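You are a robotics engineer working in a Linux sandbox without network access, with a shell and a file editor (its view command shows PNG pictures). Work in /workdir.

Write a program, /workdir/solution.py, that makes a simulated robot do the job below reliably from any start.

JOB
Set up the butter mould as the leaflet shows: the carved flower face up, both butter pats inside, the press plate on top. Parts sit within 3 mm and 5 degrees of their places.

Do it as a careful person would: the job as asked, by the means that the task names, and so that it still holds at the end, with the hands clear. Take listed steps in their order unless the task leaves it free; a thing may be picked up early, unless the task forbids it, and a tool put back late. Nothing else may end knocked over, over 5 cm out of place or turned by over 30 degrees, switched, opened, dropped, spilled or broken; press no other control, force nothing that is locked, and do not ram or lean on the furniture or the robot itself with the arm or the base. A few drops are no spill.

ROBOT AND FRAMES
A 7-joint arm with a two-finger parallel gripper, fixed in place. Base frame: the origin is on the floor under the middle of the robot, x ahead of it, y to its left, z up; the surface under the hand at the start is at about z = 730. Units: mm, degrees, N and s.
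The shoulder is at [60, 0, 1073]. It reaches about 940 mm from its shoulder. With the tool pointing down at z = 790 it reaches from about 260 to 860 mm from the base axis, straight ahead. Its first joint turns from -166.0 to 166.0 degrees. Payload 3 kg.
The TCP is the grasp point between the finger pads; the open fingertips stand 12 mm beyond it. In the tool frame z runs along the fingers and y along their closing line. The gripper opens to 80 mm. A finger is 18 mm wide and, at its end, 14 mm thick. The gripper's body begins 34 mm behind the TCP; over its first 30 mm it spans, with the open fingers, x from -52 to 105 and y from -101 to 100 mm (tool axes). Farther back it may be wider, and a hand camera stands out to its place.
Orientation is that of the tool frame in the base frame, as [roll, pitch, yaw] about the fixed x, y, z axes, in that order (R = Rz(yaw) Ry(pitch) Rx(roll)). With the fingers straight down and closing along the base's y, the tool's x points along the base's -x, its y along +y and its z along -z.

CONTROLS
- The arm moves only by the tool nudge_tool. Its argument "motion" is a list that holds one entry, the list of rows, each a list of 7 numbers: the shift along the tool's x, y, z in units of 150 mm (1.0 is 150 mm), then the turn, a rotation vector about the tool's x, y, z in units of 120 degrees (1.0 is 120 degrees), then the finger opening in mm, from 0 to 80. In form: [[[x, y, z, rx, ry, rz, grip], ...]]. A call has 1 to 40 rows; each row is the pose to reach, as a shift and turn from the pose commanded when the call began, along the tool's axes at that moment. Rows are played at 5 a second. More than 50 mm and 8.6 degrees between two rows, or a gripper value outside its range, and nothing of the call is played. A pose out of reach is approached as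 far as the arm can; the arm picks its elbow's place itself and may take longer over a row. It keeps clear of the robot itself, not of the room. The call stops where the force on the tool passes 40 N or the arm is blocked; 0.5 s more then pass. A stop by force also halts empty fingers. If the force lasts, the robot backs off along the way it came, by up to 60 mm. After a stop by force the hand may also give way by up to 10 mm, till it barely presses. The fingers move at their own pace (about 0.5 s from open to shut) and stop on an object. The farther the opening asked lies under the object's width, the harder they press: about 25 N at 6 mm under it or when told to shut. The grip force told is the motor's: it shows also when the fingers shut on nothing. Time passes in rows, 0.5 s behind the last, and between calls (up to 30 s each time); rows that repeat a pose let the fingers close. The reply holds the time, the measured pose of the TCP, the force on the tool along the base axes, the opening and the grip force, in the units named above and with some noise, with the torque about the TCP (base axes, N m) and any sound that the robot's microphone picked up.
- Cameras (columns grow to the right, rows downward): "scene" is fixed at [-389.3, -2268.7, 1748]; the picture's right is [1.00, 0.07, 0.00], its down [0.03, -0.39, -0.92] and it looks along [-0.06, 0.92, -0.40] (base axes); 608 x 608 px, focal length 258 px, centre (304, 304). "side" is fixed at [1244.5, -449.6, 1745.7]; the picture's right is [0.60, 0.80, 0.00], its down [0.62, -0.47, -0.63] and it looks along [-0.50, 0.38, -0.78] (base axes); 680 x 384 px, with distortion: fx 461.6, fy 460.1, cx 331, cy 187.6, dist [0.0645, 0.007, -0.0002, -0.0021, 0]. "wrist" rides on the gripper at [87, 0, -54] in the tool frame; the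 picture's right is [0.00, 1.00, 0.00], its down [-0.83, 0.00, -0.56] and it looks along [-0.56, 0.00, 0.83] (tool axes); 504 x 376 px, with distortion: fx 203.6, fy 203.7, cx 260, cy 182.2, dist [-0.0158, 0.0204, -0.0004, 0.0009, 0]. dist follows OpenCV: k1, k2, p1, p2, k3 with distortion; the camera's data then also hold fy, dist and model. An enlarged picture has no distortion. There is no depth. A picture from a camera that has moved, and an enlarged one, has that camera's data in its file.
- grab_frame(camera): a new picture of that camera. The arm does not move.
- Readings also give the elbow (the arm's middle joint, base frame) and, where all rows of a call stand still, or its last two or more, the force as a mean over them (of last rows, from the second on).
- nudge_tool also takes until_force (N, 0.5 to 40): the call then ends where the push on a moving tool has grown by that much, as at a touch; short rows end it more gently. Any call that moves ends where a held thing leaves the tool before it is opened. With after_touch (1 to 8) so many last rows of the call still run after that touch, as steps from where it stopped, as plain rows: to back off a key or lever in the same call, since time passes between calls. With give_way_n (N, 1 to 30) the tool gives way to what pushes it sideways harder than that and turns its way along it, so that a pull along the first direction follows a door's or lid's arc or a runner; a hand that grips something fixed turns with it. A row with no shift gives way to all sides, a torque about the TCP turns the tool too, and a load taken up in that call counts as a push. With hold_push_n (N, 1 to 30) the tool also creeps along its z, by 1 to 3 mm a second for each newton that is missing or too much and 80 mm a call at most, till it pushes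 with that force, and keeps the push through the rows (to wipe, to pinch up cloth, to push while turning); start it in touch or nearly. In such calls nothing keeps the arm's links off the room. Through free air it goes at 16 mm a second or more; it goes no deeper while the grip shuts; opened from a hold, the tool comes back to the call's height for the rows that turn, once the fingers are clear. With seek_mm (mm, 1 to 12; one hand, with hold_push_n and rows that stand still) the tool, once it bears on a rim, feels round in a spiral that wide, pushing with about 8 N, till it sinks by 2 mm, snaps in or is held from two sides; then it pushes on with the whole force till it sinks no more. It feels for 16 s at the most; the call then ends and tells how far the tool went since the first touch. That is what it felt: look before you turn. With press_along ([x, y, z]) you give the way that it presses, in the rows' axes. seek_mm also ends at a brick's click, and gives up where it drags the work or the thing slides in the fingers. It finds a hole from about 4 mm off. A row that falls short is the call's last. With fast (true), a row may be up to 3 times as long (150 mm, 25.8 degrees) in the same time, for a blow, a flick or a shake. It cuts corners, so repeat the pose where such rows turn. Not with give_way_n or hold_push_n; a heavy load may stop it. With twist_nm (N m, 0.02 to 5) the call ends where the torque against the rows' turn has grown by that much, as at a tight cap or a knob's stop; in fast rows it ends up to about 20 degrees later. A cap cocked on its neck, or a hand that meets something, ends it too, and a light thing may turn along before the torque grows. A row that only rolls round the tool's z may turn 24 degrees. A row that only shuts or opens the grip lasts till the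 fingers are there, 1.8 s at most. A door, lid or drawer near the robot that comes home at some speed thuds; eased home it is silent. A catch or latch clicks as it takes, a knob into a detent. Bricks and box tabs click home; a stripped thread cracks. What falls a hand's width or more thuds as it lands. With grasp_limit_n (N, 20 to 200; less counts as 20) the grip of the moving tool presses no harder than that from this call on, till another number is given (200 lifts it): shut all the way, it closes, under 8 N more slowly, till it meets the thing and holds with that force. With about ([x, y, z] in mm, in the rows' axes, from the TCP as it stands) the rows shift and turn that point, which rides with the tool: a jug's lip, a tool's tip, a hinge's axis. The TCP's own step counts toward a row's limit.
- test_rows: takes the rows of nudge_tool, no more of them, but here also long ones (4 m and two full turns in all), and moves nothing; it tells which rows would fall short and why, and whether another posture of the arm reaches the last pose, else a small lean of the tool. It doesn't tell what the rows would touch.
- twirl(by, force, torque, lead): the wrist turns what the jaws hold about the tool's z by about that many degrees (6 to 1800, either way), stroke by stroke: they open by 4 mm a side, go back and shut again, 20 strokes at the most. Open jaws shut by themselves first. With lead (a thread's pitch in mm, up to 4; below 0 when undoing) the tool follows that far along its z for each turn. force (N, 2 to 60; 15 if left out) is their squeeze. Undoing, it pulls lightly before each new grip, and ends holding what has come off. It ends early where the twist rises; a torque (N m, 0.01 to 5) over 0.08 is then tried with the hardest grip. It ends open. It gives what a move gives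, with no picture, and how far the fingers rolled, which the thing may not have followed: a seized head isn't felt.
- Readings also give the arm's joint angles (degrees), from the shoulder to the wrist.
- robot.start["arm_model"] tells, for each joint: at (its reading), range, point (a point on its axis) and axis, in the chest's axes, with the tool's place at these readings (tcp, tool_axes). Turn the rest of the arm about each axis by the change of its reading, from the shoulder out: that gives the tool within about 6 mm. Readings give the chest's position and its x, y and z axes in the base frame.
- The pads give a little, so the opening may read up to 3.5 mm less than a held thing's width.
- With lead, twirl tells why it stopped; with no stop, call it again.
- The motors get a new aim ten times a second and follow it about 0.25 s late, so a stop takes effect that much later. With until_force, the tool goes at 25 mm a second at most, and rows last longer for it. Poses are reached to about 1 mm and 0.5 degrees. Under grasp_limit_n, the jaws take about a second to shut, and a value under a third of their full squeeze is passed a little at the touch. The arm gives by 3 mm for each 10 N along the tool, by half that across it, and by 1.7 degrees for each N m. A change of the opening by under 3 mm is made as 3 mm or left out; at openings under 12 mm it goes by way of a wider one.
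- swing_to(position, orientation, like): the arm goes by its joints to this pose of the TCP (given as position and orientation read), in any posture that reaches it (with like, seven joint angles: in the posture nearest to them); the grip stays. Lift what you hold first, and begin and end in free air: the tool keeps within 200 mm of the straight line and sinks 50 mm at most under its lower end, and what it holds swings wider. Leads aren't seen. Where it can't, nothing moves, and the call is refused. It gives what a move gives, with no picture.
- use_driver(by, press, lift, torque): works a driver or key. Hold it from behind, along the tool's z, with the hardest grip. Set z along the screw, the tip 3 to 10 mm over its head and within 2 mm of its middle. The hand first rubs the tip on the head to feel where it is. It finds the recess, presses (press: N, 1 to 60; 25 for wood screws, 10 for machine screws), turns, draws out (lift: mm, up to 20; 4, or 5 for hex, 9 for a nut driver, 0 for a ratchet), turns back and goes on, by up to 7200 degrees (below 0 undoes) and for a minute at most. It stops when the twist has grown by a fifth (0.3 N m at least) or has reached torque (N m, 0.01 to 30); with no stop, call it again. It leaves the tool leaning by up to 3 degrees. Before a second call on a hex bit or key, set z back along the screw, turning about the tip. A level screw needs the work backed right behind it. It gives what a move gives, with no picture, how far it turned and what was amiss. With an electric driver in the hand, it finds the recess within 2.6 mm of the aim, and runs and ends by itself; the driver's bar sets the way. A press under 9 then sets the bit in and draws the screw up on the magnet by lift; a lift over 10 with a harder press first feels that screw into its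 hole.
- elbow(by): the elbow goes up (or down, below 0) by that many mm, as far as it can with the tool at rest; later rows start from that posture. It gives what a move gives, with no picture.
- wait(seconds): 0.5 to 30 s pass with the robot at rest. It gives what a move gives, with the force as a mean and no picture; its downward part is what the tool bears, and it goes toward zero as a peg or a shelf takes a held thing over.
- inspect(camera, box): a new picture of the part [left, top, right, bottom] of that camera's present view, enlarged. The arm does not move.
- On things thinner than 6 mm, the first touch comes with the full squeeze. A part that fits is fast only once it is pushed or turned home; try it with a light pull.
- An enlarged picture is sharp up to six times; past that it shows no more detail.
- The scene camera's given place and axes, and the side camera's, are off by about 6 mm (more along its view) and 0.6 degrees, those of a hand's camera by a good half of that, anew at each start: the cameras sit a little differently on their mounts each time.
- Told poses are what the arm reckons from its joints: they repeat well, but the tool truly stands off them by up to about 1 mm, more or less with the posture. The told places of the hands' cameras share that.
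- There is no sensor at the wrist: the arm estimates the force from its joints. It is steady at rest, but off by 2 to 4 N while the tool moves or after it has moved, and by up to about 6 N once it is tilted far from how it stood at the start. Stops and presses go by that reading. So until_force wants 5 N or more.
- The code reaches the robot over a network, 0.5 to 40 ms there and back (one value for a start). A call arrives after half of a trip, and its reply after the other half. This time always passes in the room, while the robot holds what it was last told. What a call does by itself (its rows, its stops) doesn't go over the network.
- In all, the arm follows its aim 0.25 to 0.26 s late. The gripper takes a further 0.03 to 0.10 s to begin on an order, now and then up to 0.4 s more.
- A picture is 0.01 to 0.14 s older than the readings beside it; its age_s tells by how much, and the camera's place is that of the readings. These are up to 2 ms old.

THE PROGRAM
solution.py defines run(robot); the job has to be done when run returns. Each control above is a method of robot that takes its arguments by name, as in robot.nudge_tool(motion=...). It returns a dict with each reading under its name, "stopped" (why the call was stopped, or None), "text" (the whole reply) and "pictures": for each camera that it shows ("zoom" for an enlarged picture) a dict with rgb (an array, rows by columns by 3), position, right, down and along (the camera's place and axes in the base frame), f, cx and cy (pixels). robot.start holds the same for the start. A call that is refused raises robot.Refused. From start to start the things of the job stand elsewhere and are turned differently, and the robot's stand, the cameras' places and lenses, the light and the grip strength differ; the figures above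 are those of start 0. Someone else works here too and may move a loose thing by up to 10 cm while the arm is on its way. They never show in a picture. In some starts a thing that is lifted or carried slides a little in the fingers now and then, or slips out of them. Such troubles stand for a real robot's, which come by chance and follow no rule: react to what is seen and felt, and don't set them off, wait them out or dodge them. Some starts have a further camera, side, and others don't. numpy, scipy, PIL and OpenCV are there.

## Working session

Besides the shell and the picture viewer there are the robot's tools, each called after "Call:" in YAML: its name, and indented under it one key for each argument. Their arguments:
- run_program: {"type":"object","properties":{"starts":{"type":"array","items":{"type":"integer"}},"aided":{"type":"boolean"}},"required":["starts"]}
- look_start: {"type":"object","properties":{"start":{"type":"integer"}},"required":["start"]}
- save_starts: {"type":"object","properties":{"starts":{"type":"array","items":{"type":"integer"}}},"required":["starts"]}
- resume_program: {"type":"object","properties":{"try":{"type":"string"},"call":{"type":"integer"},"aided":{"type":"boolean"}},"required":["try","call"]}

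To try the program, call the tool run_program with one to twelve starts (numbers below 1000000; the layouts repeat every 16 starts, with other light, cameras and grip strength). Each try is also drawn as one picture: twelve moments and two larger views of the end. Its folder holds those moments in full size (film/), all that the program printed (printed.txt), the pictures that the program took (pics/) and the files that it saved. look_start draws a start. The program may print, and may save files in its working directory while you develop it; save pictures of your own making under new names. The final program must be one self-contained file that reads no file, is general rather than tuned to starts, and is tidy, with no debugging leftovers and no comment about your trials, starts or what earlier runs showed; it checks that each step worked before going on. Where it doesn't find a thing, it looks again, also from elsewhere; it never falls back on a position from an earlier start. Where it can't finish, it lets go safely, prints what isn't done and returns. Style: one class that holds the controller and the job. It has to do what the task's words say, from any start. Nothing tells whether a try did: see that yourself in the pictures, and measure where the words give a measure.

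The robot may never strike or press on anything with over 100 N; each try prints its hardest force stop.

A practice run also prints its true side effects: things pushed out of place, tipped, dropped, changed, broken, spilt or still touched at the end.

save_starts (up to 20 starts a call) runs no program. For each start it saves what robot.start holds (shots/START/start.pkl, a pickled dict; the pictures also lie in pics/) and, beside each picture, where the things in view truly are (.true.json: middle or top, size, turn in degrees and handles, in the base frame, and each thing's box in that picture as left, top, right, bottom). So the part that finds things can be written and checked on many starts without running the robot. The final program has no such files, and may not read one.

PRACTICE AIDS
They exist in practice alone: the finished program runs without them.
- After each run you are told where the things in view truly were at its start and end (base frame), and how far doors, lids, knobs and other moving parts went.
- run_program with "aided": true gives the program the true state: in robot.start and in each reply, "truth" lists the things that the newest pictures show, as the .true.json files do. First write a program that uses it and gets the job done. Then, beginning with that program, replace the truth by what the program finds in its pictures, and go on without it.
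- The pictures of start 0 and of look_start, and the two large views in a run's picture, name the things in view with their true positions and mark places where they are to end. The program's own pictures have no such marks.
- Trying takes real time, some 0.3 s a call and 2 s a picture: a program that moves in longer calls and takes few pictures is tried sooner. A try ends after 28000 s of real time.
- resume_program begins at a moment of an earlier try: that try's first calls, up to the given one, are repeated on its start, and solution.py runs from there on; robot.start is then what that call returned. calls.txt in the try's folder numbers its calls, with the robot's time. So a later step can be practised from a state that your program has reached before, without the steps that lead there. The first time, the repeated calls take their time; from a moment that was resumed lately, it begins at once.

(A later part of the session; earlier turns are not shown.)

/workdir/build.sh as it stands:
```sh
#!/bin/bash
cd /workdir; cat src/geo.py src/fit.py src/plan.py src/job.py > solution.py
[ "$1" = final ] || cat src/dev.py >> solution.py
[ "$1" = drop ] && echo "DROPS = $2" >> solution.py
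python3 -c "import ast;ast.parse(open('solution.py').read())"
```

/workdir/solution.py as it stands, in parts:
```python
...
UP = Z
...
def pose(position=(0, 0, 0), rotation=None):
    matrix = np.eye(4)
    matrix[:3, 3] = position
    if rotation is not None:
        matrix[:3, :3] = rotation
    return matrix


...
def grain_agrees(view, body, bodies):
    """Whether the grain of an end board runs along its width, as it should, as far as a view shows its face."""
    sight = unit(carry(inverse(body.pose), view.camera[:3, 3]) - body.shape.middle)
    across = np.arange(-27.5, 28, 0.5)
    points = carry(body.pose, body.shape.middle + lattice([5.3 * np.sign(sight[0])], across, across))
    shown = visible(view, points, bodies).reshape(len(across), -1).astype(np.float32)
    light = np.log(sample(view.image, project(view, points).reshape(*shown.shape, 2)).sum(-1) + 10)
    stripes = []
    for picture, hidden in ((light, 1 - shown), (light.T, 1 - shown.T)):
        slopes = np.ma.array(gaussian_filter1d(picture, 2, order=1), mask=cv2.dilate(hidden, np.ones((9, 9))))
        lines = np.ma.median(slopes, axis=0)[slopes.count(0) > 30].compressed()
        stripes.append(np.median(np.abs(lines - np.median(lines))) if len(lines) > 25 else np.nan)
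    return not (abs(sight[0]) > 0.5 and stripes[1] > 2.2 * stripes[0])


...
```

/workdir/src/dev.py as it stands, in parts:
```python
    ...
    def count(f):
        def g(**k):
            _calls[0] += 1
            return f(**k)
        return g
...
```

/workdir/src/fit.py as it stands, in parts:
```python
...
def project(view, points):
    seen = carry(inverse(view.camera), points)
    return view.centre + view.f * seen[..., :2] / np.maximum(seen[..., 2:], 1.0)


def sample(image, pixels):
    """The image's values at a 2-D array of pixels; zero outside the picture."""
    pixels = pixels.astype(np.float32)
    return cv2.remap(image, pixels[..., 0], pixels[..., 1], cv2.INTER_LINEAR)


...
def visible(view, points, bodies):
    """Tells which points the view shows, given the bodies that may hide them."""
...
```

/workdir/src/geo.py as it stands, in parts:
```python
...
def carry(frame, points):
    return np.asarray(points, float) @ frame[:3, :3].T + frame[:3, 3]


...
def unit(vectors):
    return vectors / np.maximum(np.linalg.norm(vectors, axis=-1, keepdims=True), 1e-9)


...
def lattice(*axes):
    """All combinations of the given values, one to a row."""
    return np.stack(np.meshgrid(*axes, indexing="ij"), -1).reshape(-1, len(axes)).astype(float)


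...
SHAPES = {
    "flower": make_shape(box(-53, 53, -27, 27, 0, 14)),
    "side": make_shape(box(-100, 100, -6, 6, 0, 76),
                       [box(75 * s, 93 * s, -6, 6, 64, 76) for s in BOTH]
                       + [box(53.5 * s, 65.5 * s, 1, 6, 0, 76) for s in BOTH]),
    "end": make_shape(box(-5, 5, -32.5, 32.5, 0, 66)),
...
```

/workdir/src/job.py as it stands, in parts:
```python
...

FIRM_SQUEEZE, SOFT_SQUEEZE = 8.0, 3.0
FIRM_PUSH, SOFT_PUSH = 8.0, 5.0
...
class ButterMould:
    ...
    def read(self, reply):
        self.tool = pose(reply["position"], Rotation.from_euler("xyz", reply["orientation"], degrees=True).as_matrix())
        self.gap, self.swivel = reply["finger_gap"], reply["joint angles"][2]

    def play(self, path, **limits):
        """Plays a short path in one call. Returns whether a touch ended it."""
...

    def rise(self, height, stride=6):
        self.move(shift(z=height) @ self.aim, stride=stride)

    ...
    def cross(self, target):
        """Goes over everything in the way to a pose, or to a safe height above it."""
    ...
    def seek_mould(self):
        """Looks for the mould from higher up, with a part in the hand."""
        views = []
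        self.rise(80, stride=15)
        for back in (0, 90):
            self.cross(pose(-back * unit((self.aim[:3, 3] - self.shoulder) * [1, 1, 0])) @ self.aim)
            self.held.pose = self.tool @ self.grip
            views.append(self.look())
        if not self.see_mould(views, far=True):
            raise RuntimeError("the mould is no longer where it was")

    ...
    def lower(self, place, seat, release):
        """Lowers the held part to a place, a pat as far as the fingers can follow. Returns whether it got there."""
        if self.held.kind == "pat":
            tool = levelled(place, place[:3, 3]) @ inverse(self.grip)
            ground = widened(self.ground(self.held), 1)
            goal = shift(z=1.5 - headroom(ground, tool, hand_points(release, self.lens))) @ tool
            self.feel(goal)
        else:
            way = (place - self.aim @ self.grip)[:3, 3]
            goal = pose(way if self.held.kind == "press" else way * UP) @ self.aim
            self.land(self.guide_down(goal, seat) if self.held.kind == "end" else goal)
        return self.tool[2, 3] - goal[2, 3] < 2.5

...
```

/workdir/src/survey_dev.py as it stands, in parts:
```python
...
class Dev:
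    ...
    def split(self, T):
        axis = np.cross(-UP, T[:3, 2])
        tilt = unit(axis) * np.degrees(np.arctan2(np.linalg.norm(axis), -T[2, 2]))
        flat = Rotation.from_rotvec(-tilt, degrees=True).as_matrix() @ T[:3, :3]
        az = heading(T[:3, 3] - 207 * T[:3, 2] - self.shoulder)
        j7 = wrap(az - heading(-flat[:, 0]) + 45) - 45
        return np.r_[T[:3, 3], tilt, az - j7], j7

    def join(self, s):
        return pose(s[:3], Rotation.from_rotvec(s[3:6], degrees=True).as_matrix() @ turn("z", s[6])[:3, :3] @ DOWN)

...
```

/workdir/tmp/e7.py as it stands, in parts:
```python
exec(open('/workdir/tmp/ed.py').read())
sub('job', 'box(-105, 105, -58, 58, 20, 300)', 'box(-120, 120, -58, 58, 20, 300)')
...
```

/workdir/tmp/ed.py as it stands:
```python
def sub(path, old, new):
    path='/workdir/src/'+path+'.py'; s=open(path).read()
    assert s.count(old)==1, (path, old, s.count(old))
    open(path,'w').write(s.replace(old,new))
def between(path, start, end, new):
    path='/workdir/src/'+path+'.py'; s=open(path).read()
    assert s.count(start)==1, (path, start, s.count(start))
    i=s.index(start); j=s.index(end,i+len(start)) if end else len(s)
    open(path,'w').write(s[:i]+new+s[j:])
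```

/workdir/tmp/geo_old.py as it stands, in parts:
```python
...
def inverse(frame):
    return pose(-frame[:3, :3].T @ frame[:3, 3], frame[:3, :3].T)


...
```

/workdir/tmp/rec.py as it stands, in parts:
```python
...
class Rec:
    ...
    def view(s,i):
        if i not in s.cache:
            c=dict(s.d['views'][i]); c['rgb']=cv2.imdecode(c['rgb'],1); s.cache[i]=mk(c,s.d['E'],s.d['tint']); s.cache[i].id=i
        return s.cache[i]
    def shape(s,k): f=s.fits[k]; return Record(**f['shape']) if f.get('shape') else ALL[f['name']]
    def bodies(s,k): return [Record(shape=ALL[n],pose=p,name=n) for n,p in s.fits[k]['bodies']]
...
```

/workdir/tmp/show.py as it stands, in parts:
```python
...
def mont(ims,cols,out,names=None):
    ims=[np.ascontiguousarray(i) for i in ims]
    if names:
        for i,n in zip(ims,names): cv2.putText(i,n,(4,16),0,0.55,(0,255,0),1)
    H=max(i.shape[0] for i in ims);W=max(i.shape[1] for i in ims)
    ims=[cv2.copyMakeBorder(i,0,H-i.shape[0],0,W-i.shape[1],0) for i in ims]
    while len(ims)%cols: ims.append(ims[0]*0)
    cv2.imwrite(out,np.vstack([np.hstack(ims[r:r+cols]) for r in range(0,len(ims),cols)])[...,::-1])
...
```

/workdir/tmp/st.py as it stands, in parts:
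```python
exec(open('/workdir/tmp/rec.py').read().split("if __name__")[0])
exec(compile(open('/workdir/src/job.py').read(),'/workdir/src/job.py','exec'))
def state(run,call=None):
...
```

```bash
cd /workdir && for r in 034_start33 034_start35 033_start19 033_start31 033_start32 032_start27; do echo == $r; grep -v "^    play" runs/$r/log.txt | awk '/advance press/{p=1} p' | grep "see_work\|< lower\|fit#.* press\|misfit press\|< plan" | cut -c1-150 | awk '/see_work/{l=$0; next} /< lower/{print l} {print}' | grep -v "fit#.*v \[[0-9]*\] " ; done
```

```text
== 034_start33
< plan cost=1.37 grip=[  0.     0.    41.     7.85 -13.6   59.64] w=32 open=56.0 rel=44 target=[-0.  0. 86. -0. -0.  0.]
< plan cost=1.42 grip=[  0.     0.    41.     7.85 -13.6   59.64] w=32 open=56.0 rel=44 target=[-0.  0. 86. -0. -0.  0.]
< see_work seat [ 0.23  0.39 86.    0.    0.   -0.09] grip [  0.71   1.28  40.17   7.44 -13.85  59.24]
< lower True [ 0.15  0.27 86.93  0.25 -0.02 -0.06]
      fit#411 press v [159, 161, 163] [ 0.82  2.12 86.68  1.05  0.26 -0.2 ] d [-0.44  1.67  0.31  1.02  0.09 -0.33] s=0.91 e=0.22 n=348
< misfit press [2.18 1.1 ]
      fit#418 press v [165, 167, 169] [ 0.92  2.66 86.19  1.39  0.34 -0.19] d [ 0.29  0.37 -0.3   0.43  0.16  0.02] s=0.89 e=0.30 n=349
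< misfit press [2.64 1.44]
< plan cost=0.14 grip=[ 0.  0. 41.  0.  0. 90.] w=32 open=56.0 rel=44 target=[ 0.  0. 86. -0. -0. -0.]
< plan cost=0.12 grip=[ 0.  0. 41.  0.  0. 90.] w=32 open=56.0 rel=44 target=[ 0.  0. 86. -0. -0. -0.]
< see_work seat [ 0.18  0.84 86.    0.    0.   -0.17] grip [ 0.37  0.14 40.61  0.22 -0.27 89.57]
< lower True [ 0.42  1.75 86.42  0.3   0.07 -0.08]
      fit#447 press v [176, 178, 180] [ 0.76  2.15 87.02  1.11  0.07 -0.04] d [-0.13  2.1   0.91  0.98 -0.   -0.09] s=0.90 e=0.26 n=350
< misfit press [2.21 1.11]
== 034_start35
< plan cost=1.92 grip=[  0.     0.    41.   -17.65 -17.65 -88.74] w=32 open=56.0 rel=44 target=[ -0.   0.  86.   0.   0. 180.]
< plan cost=1.90 grip=[  0.     0.    41.   -17.65 -17.65 -88.74] w=32 open=56.0 rel=44 target=[ -0.   0.  86.   0.   0. 180.]
< see_work seat [-0.    0.34 86.    0.    0.    0.  ] grip [  0.3   -1.35  40.55 -18.17 -16.98 -88.3 ]
< lower True [  0.89   0.71  85.82  -0.15  -0.23 179.48]
      fit#517 press v [200, 202, 204] [  1.2    1.82  86.53  -0.04  -0.54 179.79] d [-0.2  -1.94  0.22 -0.25  0.29 -0.35] s=0.91 e=0.32 n=348
< misfit press [2.16 0.4 ]
      fit#524 press v [206, 208, 210] [  1.2    2.43  86.12   0.25  -1.47 179.85] d [ 0.04 -0.46 -0.46 -0.62 -0.16  0.07] s=0.91 e=0.21 n=341
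< misfit press [2.59 0.96]
< plan cost=0.09 grip=[  0.   0.  41.  -0.  -0. -90.] w=32 open=56.0 rel=44 target=[  0.   0.  86.  -0.  -0. 180.]
< plan cost=0.08 grip=[  0.   0.  41.  -0.  -0. -90.] w=32 open=56.0 rel=44 target=[  0.   0.  86.  -0.  -0. 180.]
< see_work seat [-0.01  0.82 86.    0.    0.   -0.02] grip [  0.11   0.01  40.59  -0.6   -0.31 -90.01]
< lower True [  -0.34    1.26   86.56   -0.03    0.82 -179.7 ]
      fit#553 press v [217, 219, 221] [  -0.04    1.66   86.37   -0.02    0.94 -179.77] d [ 0.71 -1.04  0.54 -0.69  0.32  0.11] s=0.93 e=0.24 n=335
< misfit press [1.58 0.64]
== 033_start19
< plan cost=1.75 grip=[  0.     0.    41.   -17.65 -17.65 -88.74] w=32 open=56.0 rel=44 target=[ -0.  -0.  86.   0.   0. 180.]
< plan cost=1.77 grip=[  0.     0.    41.   -17.65 -17.65 -88.74] w=32 open=56.0 rel=44 target=[ -0.  -0.  86.   0.   0. 180.]
< see_work seat [ 0.09  0.18 86.    0.    0.    0.04] grip [ -0.45   0.05  40.82 -17.98 -18.21 -88.73]
< lower True [  -0.55    0.21   86.51    0.35    0.18 -179.55]
      fit#707 press v [258, 260, 262] [  -1.      2.52   85.87   -0.06    2.72 -179.75] d [ 0.12 -0.27  0.06 -1.63  0.14  0.21] s=0.92 e=0.28 n=349
< misfit press [2.46 1.75]
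      fit#714 press v [264, 266, 268] [  -0.9     2.43   86.13    0.12    2.88 -179.78] d [-0.07  0.12  0.22 -0.01  0.05 -0.01] s=0.92 e=0.28 n=349
< misfit press [2.32 1.85]
< plan cost=0.12 grip=[  0.   0.  41.  -0.  -0. -90.] w=32 open=56.0 rel=44 target=[ -0.   0.  86.  -0.  -0. 180.]
< plan cost=0.08 grip=[  0.   0.  41.  -0.  -0. -90.] w=32 open=56.0 rel=44 target=[ -0.   0.  86.  -0.  -0. 180.]
< see_work seat [ 0.1   0.74 86.    0.    0.   -0.03] grip [ -0.31  -0.49  41.55  -1.46  -0.31 -90.08]
< lower True [  -0.85    0.69   86.69   -0.46    0.46 -179.99]
      fit#742 press v [275, 277, 279] [ -0.95   1.52  86.34  -0.05  -2.27 179.77] d [ 0.27 -0.63  0.97 -1.54  0.2  -0.27] s=0.97 e=0.27 n=348
< misfit press [1.62 1.46]
== 033_start31
< plan cost=0.11 grip=[  0.   0.  41.   0.   0. -60.] w=32 open=56.0 rel=44 target=[  0.  -0.  86.   0.   0. 180.]
< plan cost=0.11 grip=[  0.   0.  41.   0.   0. -60.] w=32 open=56.0 rel=44 target=[  0.  -0.  86.   0.   0. 180.]
< see_work seat [ 0.12  0.67 86.   -0.    0.    0.17] grip [ -1.03  -0.89  40.06   1.11   0.14 -59.71]
< lower True [   0.11    0.96   87.18    0.57    1.94 -179.7 ]
      fit#507 press v [184, 186, 188] [  -0.48    1.4    85.97   -0.31    1.45 -179.6 ] d [-0.15 -1.44  0.45 -1.25  0.02  0.44] s=0.95 e=0.29 n=331
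< misfit press [1.33 1.03]
== 033_start32
< plan cost=1.20 grip=[  0.     0.    41.    19.6   -5.25 148.89] w=32 open=56.0 rel=44 target=[-0. -0. 86.  0.  0. -0.]
< plan cost=1.20 grip=[  0.     0.    41.    19.6   -5.25 148.89] w=32 open=56.0 rel=44 target=[-0. -0. 86.  0.  0. -0.]
< see_work seat [ 0.19  0.36 86.   -0.   -0.   -0.02] grip [ -0.47   0.46  40.7   19.47  -3.97 149.11]
< lower True [ 0.16  0.32 87.2   1.77  0.26 -0.08]
      fit#637 press v [233, 235, 237] [-0.8   0.2  86.03  0.36 -0.03 -0.17] d [-0.28  0.46 -0.34  0.65 -0.22 -0.13] s=0.97 e=0.21 n=310
< misfit press [0.82 0.39]
== 032_start27
< plan cost=0.65 grip=[  0.     0.    41.    -5.89  -5.89 -89.86] w=32 open=56.0 rel=44 target=[ -0.   0.  86.   0.   0. 180.]
< plan cost=0.65 grip=[  0.     0.    41.    -5.89  -5.89 -89.86] w=32 open=56.0 rel=44 target=[ -0.   0.  86.   0.   0. 180.]
< see_work seat [ 0.1   0.67 86.    0.    0.   -0.05] grip [ -0.18   0.53  40.81  -5.6   -6.35 -89.55]
< lower True [  0.55   1.77  86.41   0.15  -0.78 179.52]
      fit#374 press v [133, 135, 137] [   0.9     2.07   86.41   -0.19    1.29 -179.91] d [-0.42 -1.76  0.43 -0.82  0.03 -0.06] s=0.90 e=0.25 n=349
< misfit press [2.16 0.83]
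      fit#381 press v [139, 141, 143] [   0.81    2.5    86.27   -0.      1.84 -179.89] d [ 0.18 -0.44  0.   -0.34  0.19 -0.01] s=0.91 e=0.22 n=350
< misfit press [2.46 1.17]
< plan cost=0.10 grip=[  0.   0.  41.  -0.  -0. -90.] w=32 open=56.0 rel=44 target=[ -0.  -0.  86.   0.   0. 180.]
< plan cost=0.09 grip=[  0.   0.  41.  -0.  -0. -90.] w=32 open=56.0 rel=44 target=[ -0.  -0.  86.   0.   0. 180.]
< see_work seat [ 0.15  1.   86.   -0.   -0.    0.02] grip [ -0.19  -0.25  41.19  -0.72  -0.29 -90.19]
< lower True [  0.12   1.49  86.68  -0.02  -0.79 179.79]
      fit#410 press v [150, 152, 154] [  0.01   1.99  86.49  -0.1   -1.55 179.63] d [ 0.4  -1.65  0.63 -0.94  0.24 -0.43] s=0.93 e=0.20 n=333
< misfit press [1.86 1.06]
```

```bash
cd /workdir && awk '/advance press/{p=1} p' runs/034_start33/log.txt | awk '/> insert/{p=1} /check_placed/{p=0} p' | grep -v "fit#.*\(mould\|side\)" | cut -c1-135 | sed 's/ str=.*//' | head -60
```

```text
> insert  0 t=889 call=504 cpu=145
    play 20 [ 21.7    8.89 168.55] err [0.32 0.94 0.87] gap=32.0 g=41.1 F=[-1.8, 0.3, -0.8]
    play 1 [ -0.05   0.18 169.24] err [-0.16  0.09  0.28] gap=32.0 g=41.3 F=[-0.7, 0.3, -0.5]
      fit#387 press v [154] [ -1.13  -0.36 128.86   0.38   0.46   0.34] d [-0.72 -1.12  0.83  0.01  0.36  0.28] s=0.90 e=0.16 n=113
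      fit#388 press v [154] [ -1.16  -0.58 128.99   0.28   0.56   0.41] d [-0.75 -1.33  0.96 -0.09  0.45  0.35] s=0.90 e=0.16 n=113
< see_work seat [ 0.58  0.24 86.   -0.    0.    0.09] grip [  0.41   1.01  40.38   7.52 -13.75  59.41]
    play 2 u [  0.71   1.91 158.  ] err [-0.31  0.58  0.47] gap=32.0 g=40.7 F=[-1.4, -0.4, 0.2]
      fit#392 press v [155] [ -0.1    0.12 117.95  -0.08   0.03  -0.02] d [-0.46 -0.78  0.32 -0.07  0.12  0.08] s=0.92 e=0.12 n=113
      fit#393 press v [155] [ -0.11   0.04 118.01  -0.1    0.06   0.01] d [-0.47 -0.86  0.38 -0.09  0.15  0.1 ] s=0.93 e=0.12 n=114
< see_work seat [ 0.45  0.34 86.    0.   -0.   -0.  ] grip [  0.78   1.74  40.06   7.51 -13.9   59.34]
    play 4 u [  1.07   1.99 139.36] err [0.33 0.1  0.63] gap=32.0 g=41.0 F=[-0.3, -1.2, 0.7]
      fit#397 press v [156] [ 0.44  0.44 99.74 -0.11  0.17  0.21] d [ 0.18  0.25  0.44 -0.01  0.13  0.18] s=0.93 e=0.15 n=112
      fit#398 press v [156] [ 0.44  0.42 99.75 -0.14  0.19  0.23] d [ 0.17  0.23  0.45 -0.05  0.15  0.2 ] s=0.93 e=0.15 n=112
< see_work seat [ 0.49  0.32 86.    0.   -0.   -0.06] grip [  0.52   1.47  39.62   7.43 -14.03  59.17]
    play 20 u [ -0.17   1.05 135.27] err [-0.64 -0.05 -0.24] gap=32.0 g=40.9 F=[0.0, -0.5, -0.1]
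    play 20 u [  0.89   2.24 129.37] err [-0.16  0.15  0.56] gap=32.0 g=40.8 F=[-0.7, -0.5, -0.9]
    play 1 u [  0.89   2.24 129.47] err [-0.28  0.34  0.23] gap=32.0 g=41.1 F=[-0.8, -0.5, -0.8]
      fit#402 press v [157] [ 0.17  0.99 89.3   0.03  0.   -0.4 ] d [-0.09  0.26 -0.55  0.09 -0.15 -0.08] s=0.93 e=0.17 n=78
      fit#403 press v [157] [ 0.19  1.14 89.24  0.13 -0.08 -0.45] d [-0.07  0.4  -0.61  0.19 -0.23 -0.13] s=0.93 e=0.16 n=78
< see_work seat [ 0.23  0.39 86.    0.    0.   -0.09] grip [  0.71   1.28  40.17   7.44 -13.85  59.24]
> lower  0  t=910 call=516 cpu=146
    play 1 u [  0.7    1.37 129.3 ] err [0.17 0.01 0.06] gap=32.0 g=40.8 F=[-0.8, -0.4, -0.7]
    play 6 u [  0.85   1.37 127.1 ] err [-1.21 -0.14 -4.77] gap=32.0 g=41.1 F=[-1.0, -1.6, 0.4]
< lower True [ 0.15  0.27 86.93  0.25 -0.02 -0.06]
< insert held at [ 0.15  0.27 86.93  0.25 -0.02 -0.06]
> let_go  t=913 call=518 cpu=146
    play 4 [  0.71   1.37 127.2 ] err [ 0.04  0.12 -0.12] gap=44.2 g=0.0 F=[-0.6, -0.6, 0.5]
    play 6 [  0.12   1.25 161.3 ] err [ 0.31  0.47 -0.25] gap=44.2 g=0.0 F=[-1.3, -1.0, -0.4]
    play 3 [  0.92   0.85 206.1 ] err [ 0.11 -0.64  0.07] gap=80.0 g=0.1 F=[-1.3, -1.3, -0.3]
> insert  0 t=965 call=555 cpu=150
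    play 2 [ -0.07  -0.32 159.17] err [ 0.21  0.07 -0.45] gap=32.0 g=41.2 F=[0.2, -1.1, 0.4]
      fit#422 press v [171] [ -0.61  -1.38 118.93  -0.82   0.37   0.55] d [-0.51 -1.24  0.49 -0.92  0.32  0.6 ] s=0.96 e=0.15 n=114
      fit#423 press v [171] [ -0.6   -1.5  118.96  -0.99   0.4    0.57] d [-0.5  -1.35  0.51 -1.09  0.36  0.62] s=0.95 e=0.14 n=114
< see_work seat [ 0.28  0.02 86.   -0.   -0.    0.14] grip [ 0.29  0.49 40.25  0.32 -0.83 89.4 ]
    play 2 u [  0.96  -0.11 157.89] err [ 0.62 -0.4   0.36] gap=32.0 g=40.7 F=[-1.0, -0.9, 0.2]
      fit#428 press v [172] [  0.47  -0.49 117.48  -0.06   0.11   0.22] d [-0.2   0.29 -0.15  0.19  0.1  -0.01] s=0.94 e=0.15 n=114
      fit#429 press v [172] [  0.47  -0.46 117.48   0.     0.11   0.22] d [-0.2   0.32 -0.16  0.25  0.1  -0.01] s=0.95 e=0.15 n=114
< see_work seat [ 0.27 -0.03 86.   -0.   -0.    0.05] grip [ 0.42  0.34 40.41  0.09 -0.76 89.4 ]
    play 4 u [  0.58   0.2  140.63] err [ 0.1   0.11 -0.22] gap=32.0 g=41.1 F=[-0.1, 0.0, 1.7]
      fit#433 press v [173] [  0.47  -0.41 100.28  -0.26  -0.21  -0.07] d [ 0.39 -0.25  0.05 -0.22 -0.32 -0.15] s=0.91 e=0.16 n=114
      fit#434 press v [173] [  0.47  -0.42 100.28  -0.28  -0.21  -0.07] d [ 0.39 -0.26  0.06 -0.24 -0.31 -0.15] s=0.92 e=0.16 n=114
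< see_work seat [ 0.34  0.76 86.    0.    0.   -0.06] grip [ 0.25  0.43 40.35  0.51 -0.68 89.55]
    play 20 u [ -1.13  -0.08 135.93] err [ 0.08  0.22 -0.32] gap=32.0 g=41.1 F=[0.0, -2.2, 1.8]
    play 20 u [  0.42   1.35 130.53] err [-0.03  0.02  0.08] gap=32.0 g=41.1 F=[-0.4, -1.4, 0.8]
    play 1 u [  0.35   1.42 130.53] err [-0.23  0.24 -0.17] gap=32.0 g=40.8 F=[-0.3, -1.3, 1.0]
      fit#438 press v [174] [ 0.19  1.78 89.92  0.7  -0.29 -0.18] d [-0.06  0.61 -0.25  0.45 -0.08 -0.02] s=0.96 e=0.13 n=80
      fit#439 press v [174] [ 0.18  1.87 89.91  0.83 -0.32 -0.18] d [-0.07  0.7  -0.27  0.58 -0.1  -0.02] s=0.96 e=0.14 n=80
< see_work seat [ 0.18  0.84 86.    0.    0.   -0.17] grip [ 0.37  0.14 40.61  0.22 -0.27 89.57]
> lower  0  t=980 call=565 cpu=151
    play 1 u [ -0.01   0.4  130.03] err [0.29 0.42 0.07] gap=32.0 g=41.2 F=[0.0, -0.4, -0.1]
    play 6 u [  0.84   1.68 127.03] err [-1.05 -0.42 -4.41] gap=32.0 g=41.3 F=[-1.5, -1.9, 2.4]
< lower True [ 0.42  1.75 86.42  0.3   0.07 -0.08]
< insert held at [ 0.42  1.75 86.42  0.3   0.07 -0.08]
> let_go  t=983 call=567 cpu=151
    play 4 [  0.84   1.68 127.03] err [0. 0. 0.] gap=44.2 g=0.0 F=[-1.2, -1.3, 1.1]
    play 6 [  0.73   1.6  160.23] err [0.08 0.07 0.45] gap=44.2 g=0.2 F=[-0.4, -1.1, 0.1]
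    play 3 [  0.69   1.45 205.33] err [0.19 0.05 0.21] gap=80.0 g=0.1 F=[-0.5, -1.2, 1.2]
```

```bash
cd /workdir && cat > tmp/t57.py <<'EOF'
import re,glob,numpy as np
num=lambda s:np.array([float(x) for x in s.split()])
rows=[]
for f in sorted(glob.glob('/workdir/runs/0[23]*/log.txt')):
    if int(f.split('/')[3][:3])<24: continue
    L=open(f).read().split('\n'); kind=None; seat=low=grip=None; first=None
    for l in L:
        m=re.match(r'> advance (\w+)',l)
        if m: kind=m[1]; low=None
        if kind!='press': continue
        m=re.match(r'< plan cost=\S+ grip=\[(.*?)\]',l)
        if m: grip=num(m[1])
        m=re.match(r'< see_work seat \[(.*?)\]',l)
        if m: seat=num(m[1])
        m=re.match(r'< lower True \[(.*?)\]',l)
        if m: low=num(m[1])
        m=re.match(r'\s+fit#\d+ press v \[\d+, \d+, \d+\] \[(.*?)\]',l)
        if m and low is not None:
            p=num(m[1]); rows.append((f.split('/')[3],np.hypot(*grip[3:5]),grip[5],*seat[:2],*low[:3],*p[:3])); low=None
for r in rows: print(r[0],' '.join(f'{x:6.1f}' for x in r[1:]))
a=np.array([r[1:] for r in rows]); print(len(a),a.mean(0).round(2),a.std(0).round(2))
EOF
python3 tmp/t57.py
```

```text
024_start10    0.0  150.0   -0.2    0.8   -0.6    1.8   86.6   -1.5    1.9   85.2
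024_start14   15.0   -0.0   -0.1    0.0    0.1    0.6   84.3    0.5    0.3   86.1
024_start2    0.0  120.0   -0.3    0.4    0.1    1.1   87.3   -0.1    1.6   85.6
024_start4   25.0   88.7    0.0    0.2    0.0    1.0   86.2   -0.1    2.5   86.1
024_start9    7.5   -0.0   -0.4    0.0   -0.1    0.0   84.4   -0.7   -0.1   86.5
028_start20   15.7   59.6    0.2    0.2   -0.3   -0.5   87.4    0.9    2.1   86.8
028_start21   15.2  -29.8   -0.2    0.2   -0.6   -0.3   86.3   -1.4    0.3   85.8
028_start23    0.0  -60.0    0.4    0.6    0.6    1.1   87.0   -0.2    1.5   87.6
028_start24   16.6  -89.4    0.4    0.5    0.5    1.9   86.5    0.1    1.9   86.7
030_start16    7.6  -30.0    0.5    0.3    1.9    1.1   88.3   -1.6    1.0   85.9
030_start22    0.0   90.0    0.1    1.0   -0.0    1.3   86.6   -0.4    2.1   86.2
031_start17    8.3   89.9    0.2    0.8   -0.2    0.9   86.6    0.0    1.8   86.8
031_start25    0.0  -60.0    0.1    0.6    0.4    0.8   87.3   -1.0    1.4   86.6
032_start27    8.3  -89.9    0.1    0.7    0.6    1.8   86.4    0.9    2.1   86.4
032_start27    0.0  -90.0    0.1    1.0    0.1    1.5   86.7    0.0    2.0   86.5
032_start28    0.0  -90.0    0.1    0.6    0.1    1.4   87.0    0.2    1.5   87.2
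032_start29   22.5   -0.0   -0.4   -0.1   -0.2    1.3   84.9    0.1    1.2   86.2
032_start30   15.0   -0.0   -0.1   -0.0    0.3    1.1   83.9    0.7    0.9   86.1
033_start19   25.0  -88.7    0.1    0.2   -0.6    0.2   86.5   -1.0    2.5   85.9
033_start19    0.0  -90.0    0.1    0.7   -0.8    0.7   86.7   -0.9    1.5   86.3
033_start31    0.0  -60.0    0.1    0.7    0.1    1.0   87.2   -0.5    1.4   86.0
033_start32   20.3  148.9    0.2    0.4    0.2    0.3   87.2   -0.8    0.2   86.0
034_start31    0.0  -60.0    0.0    0.7    0.4    0.6   87.5   -0.4    1.4   86.0
034_start33   15.7   59.6    0.2    0.4    0.1    0.3   86.9    0.8    2.1   86.7
034_start33    0.0   90.0    0.2    0.8    0.4    1.8   86.4    0.8    2.1   87.0
034_start34    0.0  -60.0   -0.1    0.5    0.2    0.1   87.0   -0.3    0.9   86.4
034_start35   25.0  -88.7   -0.0    0.3    0.9    0.7   85.8    1.2    1.8   86.5
034_start35    0.0  -90.0   -0.0    0.8   -0.3    1.3   86.6   -0.0    1.7   86.4
28 [ 8.670e+00 -6.420e+00  5.000e-02  4.800e-01  1.200e-01  8.900e-01
  8.648e+01 -1.700e-01  1.480e+00  8.634e+01] [ 9.23 80.44  0.22  0.3   0.52  0.62  1.    0.75  0.68  0.49]
```

```bash
cd /workdir && export OMP_NUM_THREADS=1 && cat > tmp/t58.py <<'EOF'
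exec(open('/workdir/tmp/rec.py').read().split("if __name__")[0])
import re,glob
ims=[]
for f in sorted(glob.glob('/workdir/runs/03[4-9]*/log.txt')):
    run=f.split('/')[3]; r=None
    for l in open(f):
        m=re.match(r'< grain (\w+) view (\d+) fit (\d+)',l)
        if not m: continue
        r=r or Rec(run); view=r.view(int(m[2])); k=int(m[3]); body=Record(shape=SHAPES['end'],pose=r.fits[k]['pose']); bodies=r.bodies(k)
        sight = unit(carry(inverse(body.pose), view.camera[:3, 3]) - body.shape.middle)
        across = np.arange(-27.5, 28, 0.5)
        points = carry(body.pose, body.shape.middle + lattice([5.3 * np.sign(sight[0])], across, across))
        shown = visible(view, points, bodies).reshape(len(across), -1).astype(np.float32)
        light = np.log(sample(view.image, project(view, points).reshape(*shown.shape, 2)).sum(-1) + 10)
        stripes = []
        for picture, hidden in ((light, 1 - shown), (light.T, 1 - shown.T)):
            slopes = np.ma.array(gaussian_filter1d(picture, 2, order=1), mask=cv2.dilate(hidden, np.ones((9, 9))))
            lines = np.ma.median(slopes, axis=0)[slopes.count(0) > 30].compressed()
            stripes.append(np.median(np.abs(lines - np.median(lines))) if len(lines) > 25 else np.nan)
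        print(run,m[1],m[2],np.round(np.array(stripes)*1e3,2),f'ratio {stripes[1]/stripes[0]:.2f} shown {shown.mean():.2f} f={view.f:.0f} s={r.fits[k]["support"]:.2f} light {np.exp(light).mean()/3:.0f}')
        hp=light-cv2.GaussianBlur(light,(0,0),8); t=np.clip(128+hp*2500,0,255).astype(np.uint8)
        t=cv2.resize(t,(188,188)); v=cv2.resize(view.rgb[::-1,::-1],(252,188))
        ims.append(np.hstack([v,np.dstack([t]*3)]))
mont(ims,2,'/workdir/tmp/a.png')
EOF
python3 tmp/t58.py
```

```text
034_start31 True 63 [2.38 0.68] ratio 0.28 shown 1.00 f=613 s=1.00 light 29
034_start33 True 63 [1.71 0.35] ratio 0.21 shown 1.00 f=581 s=0.98 light 44
034_start34 True 63 [0.93 1.65] ratio 1.76 shown 1.00 f=565 s=0.97 light 58
034_start34 True 112 [2.13 4.21] ratio 1.98 shown 1.00 f=706 s=0.98 light 61
034_start35 False 70 [1.21 3.93] ratio 3.24 shown 1.00 f=606 s=0.98 light 50
034_start35 False 78 [0.41 1.77] ratio 4.27 shown 1.00 f=546 s=0.98 light 47
034_start35 False 128 [0.6  2.06] ratio 3.42 shown 1.00 f=616 s=0.96 light 59
```

View /workdir/tmp/a.png

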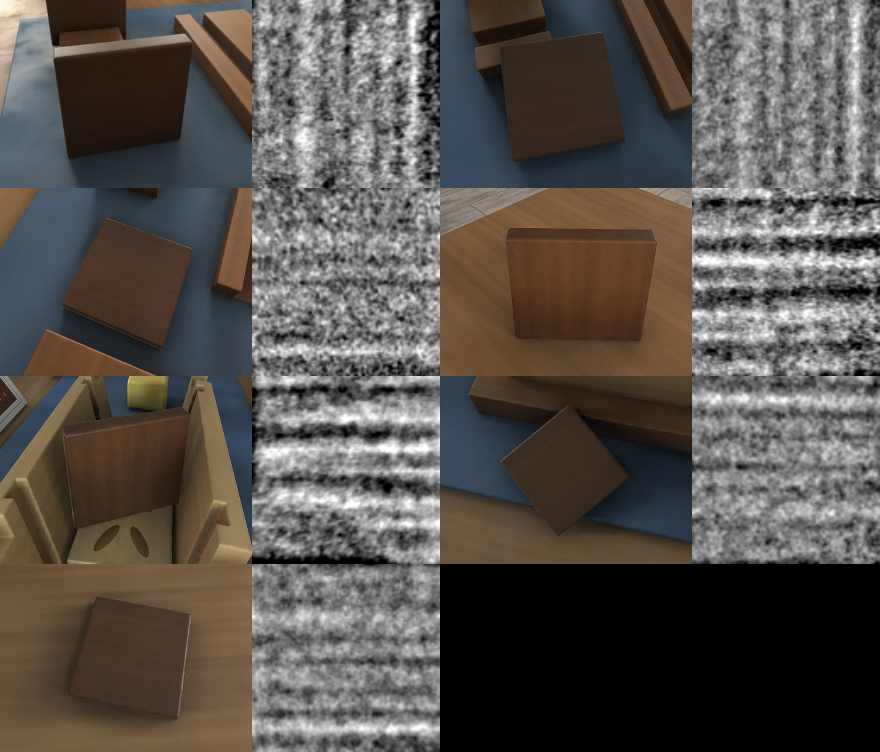

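```bash
cd /workdir && cat > tmp/e8.py <<'EOF'
exec(open('/workdir/tmp/ed.py').read())
sub('fit', 'stripes[1] > 2.2 * stripes[0]', 'stripes[1] > stripes[0]')
sub('job', '''            way = (place - self.aim @ self.grip)[:3, 3]
            goal = pose(way if self.held.kind == "press" else way * UP) @ self.aim
''', '''            way = (place - self.aim @ self.grip)[:3, 3]
            goal = pose(way - CREEP * self.outward() if self.held.kind == "press" else way * UP) @ self.aim
''')
sub('job', '''self.cross(pose(-back * unit((self.aim[:3, 3] - self.shoulder) * [1, 1, 0])) @ self.aim)''', '''self.cross(pose(-back * self.outward()) @ self.aim)''')
sub('job', '''    def rise(self, height, stride=6):
''', '''    def outward(self):
        return unit((self.aim[:3, 3] - self.shoulder) * [1, 1, 0])

    def rise(self, height, stride=6):
''')
sub('job', '''FIRM_SQUEEZE, SOFT_SQUEEZE''', '''# The arm creeps away from its base by about this much as it lands. That matters for the press plate, which has play.
CREEP = 1.3

FIRM_SQUEEZE, SOFT_SQUEEZE''') if open('/workdir/src/job.py').read().count('FIRM_SQUEEZE, SOFT_SQUEEZE')==1 else print("??")
EOF
python3 tmp/e8.py && ./build.sh && grep -n "CREEP" solution.py
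cat > tmp/t59.py <<'EOF'
import re,glob,numpy as np
num=lambda s:np.array([float(x) for x in s.split()])
rows=[]
for f in sorted(glob.glob('/workdir/runs/0[23]*/log.txt')):
    if int(f.split('/')[3][:3])<28: continue
    L=open(f).read().split('\n'); kind=None; seat=low=grip=None
    for l in L:
        m=re.match(r'> advance (\w+)',l)
        if m: kind=m[1]; low=None
        if kind!='pat': continue
        m=re.match(r'< plan cost=\S+ grip=\[(.*?)\]',l)
        if m: grip=num(m[1])
        m=re.match(r'< see_work seat \[(.*?)\]',l)
        if m: seat=num(m[1])
        m=re.match(r'< lower True \[(.*?)\]',l)
        if m: low=num(m[1]); 
        m=re.match(r'\s+fit#\d+ pat v \[\d+, \d+, \d+\] \[(.*?)\]',l)
        if m and low is not None:
            T=num(m[1])
            from scipy.spatial.transform import Rotation as R
            mid=T[:3]+R.from_rotvec(T[3:],degrees=True).apply([0,0,21]); lm=low[:3]+R.from_rotvec(low[3:],degrees=True).apply([0,0,21])
            if mid[0]*seat[0]>0:
                s=np.sign(seat[0]); rows.append((f.split('/')[3],s,np.hypot(*grip[3:5]),s*lm[0]-26.5,lm[1],lm[2]-65,s*mid[0]-26.5,mid[1])); low=None
for r in rows: print(r[0],' '.join(f'{x:6.1f}' for x in r[1:]))
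a=np.array([r[1:] for r in rows]); np.set_printoptions(suppress=True); print(len(a),np.median(a,0).round(2),a.std(0).round(2))
EOF
python3 tmp/t59.py
```

```text
1074:CREEP = 1.3
1804:            goal = pose(way - CREEP * self.outward() if self.held.kind == "press" else way * UP) @ self.aim
028_start20    1.0    0.0    0.3   -0.4   25.9   -0.5    0.3
028_start20   -1.0    0.0   -0.5    0.3   24.9   -0.2    1.3
028_start21    1.0    0.0    0.1    0.4   24.8   -0.5    0.7
028_start21   -1.0    0.0   -0.4   -0.0   25.9   -2.1    0.2
028_start23   -1.0    0.0   -0.7    0.2   26.0   -0.4    0.8
028_start23    1.0    0.0   -0.2    0.4   16.6   -2.4    0.6
028_start24   -1.0    0.0   -0.0    0.5   25.3   -0.1    1.2
028_start24    1.0    0.0    0.4    0.3   25.6   -0.1    1.0
030_start16   -1.0    0.0    0.4    0.2   25.8    0.8    1.2
030_start16    1.0    0.0    0.1    0.4   25.4   -1.1    0.9
030_start22    1.0  180.0   -0.0   -0.4   26.1   -0.5    0.6
030_start22   -1.0    0.0    0.2   -0.4   25.8    1.0    0.2
031_start17    1.0    0.0   -0.3    0.2   25.7   -0.9    0.7
031_start17   -1.0  180.0   -0.0   -0.4   25.9    0.8   -1.3
031_start25    1.0    0.0   -0.5    0.2   26.9   -1.8    3.1
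031_start25   -1.0    0.0   -0.6    0.2   26.4   -0.1    0.7
032_start27    1.0    0.0   -0.1    0.5   25.6   -1.1    1.1
032_start27   -1.0    0.0    0.0   -0.3   23.8    0.1   -0.2
032_start28    1.0    0.0   -0.2    1.0   21.6   -2.1    1.3
032_start28   -1.0    0.0    0.4    0.1   25.1   -0.1    1.0
032_start29    1.0  180.0   -0.5    0.3   25.3   -2.7    0.9
032_start29   -1.0    0.0   -0.2    0.4   25.6    0.1   -2.5
032_start30    1.0    0.0    0.4    0.2   26.3   -2.9    0.8
032_start30   -1.0    0.0    0.0   -0.7   25.3    0.8   -0.9
033_start19    1.0    0.0   -0.3    0.3   25.5   -0.9    0.7
033_start19   -1.0    0.0    0.3   -0.3   26.0    1.4   -0.4
033_start31    1.0    0.0   -0.0    0.2   22.4   -0.6    2.9
033_start31   -1.0    0.0   -0.5    0.6   25.0    0.1    1.2
033_start32    1.0    0.0    0.2    0.2   25.3   -1.0    0.8
033_start32   -1.0    0.0    0.0    0.2   24.6   -2.8    1.6
034_start31    1.0    0.0   -0.8    0.2   25.5   -1.7    0.8
034_start31   -1.0  180.0   -0.6    0.4   25.0   -0.2    1.0
034_start33   -1.0    0.0   -0.5    0.3   26.0   -3.0    3.8
034_start33    1.0    0.0    0.3    1.1   25.6   -0.9    1.1
034_start34   -1.0    0.0   -0.3    0.6   25.0   -0.5    2.5
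034_start34    1.0    0.0   -0.2    0.3   25.8   -0.5    1.0
034_start35    1.0    0.0   -0.4    0.3   21.5   -0.4    1.4
034_start35   -1.0    0.0   -0.1    0.1   25.7    0.5   -0.1
38 [ 0.    0.   -0.09  0.25 25.55 -0.47  0.86] [ 1.   55.24  0.35  0.36  1.79  1.13  1.1 ]
```

```bash
cd /workdir && ./build.sh final && awk 'length>120{print FNR": "length}' solution.py; python3 tmp/unused.py; wc -l solution.py; ls runs/034_start34; ./build.sh; cp -r src old/src_035
```

```text
unused ['run', '__init__']
attrs []
1879 solution.py
calls.txt
film
film.png
log.txt
pics
printed.txt
rec.pkl
solution.py
```

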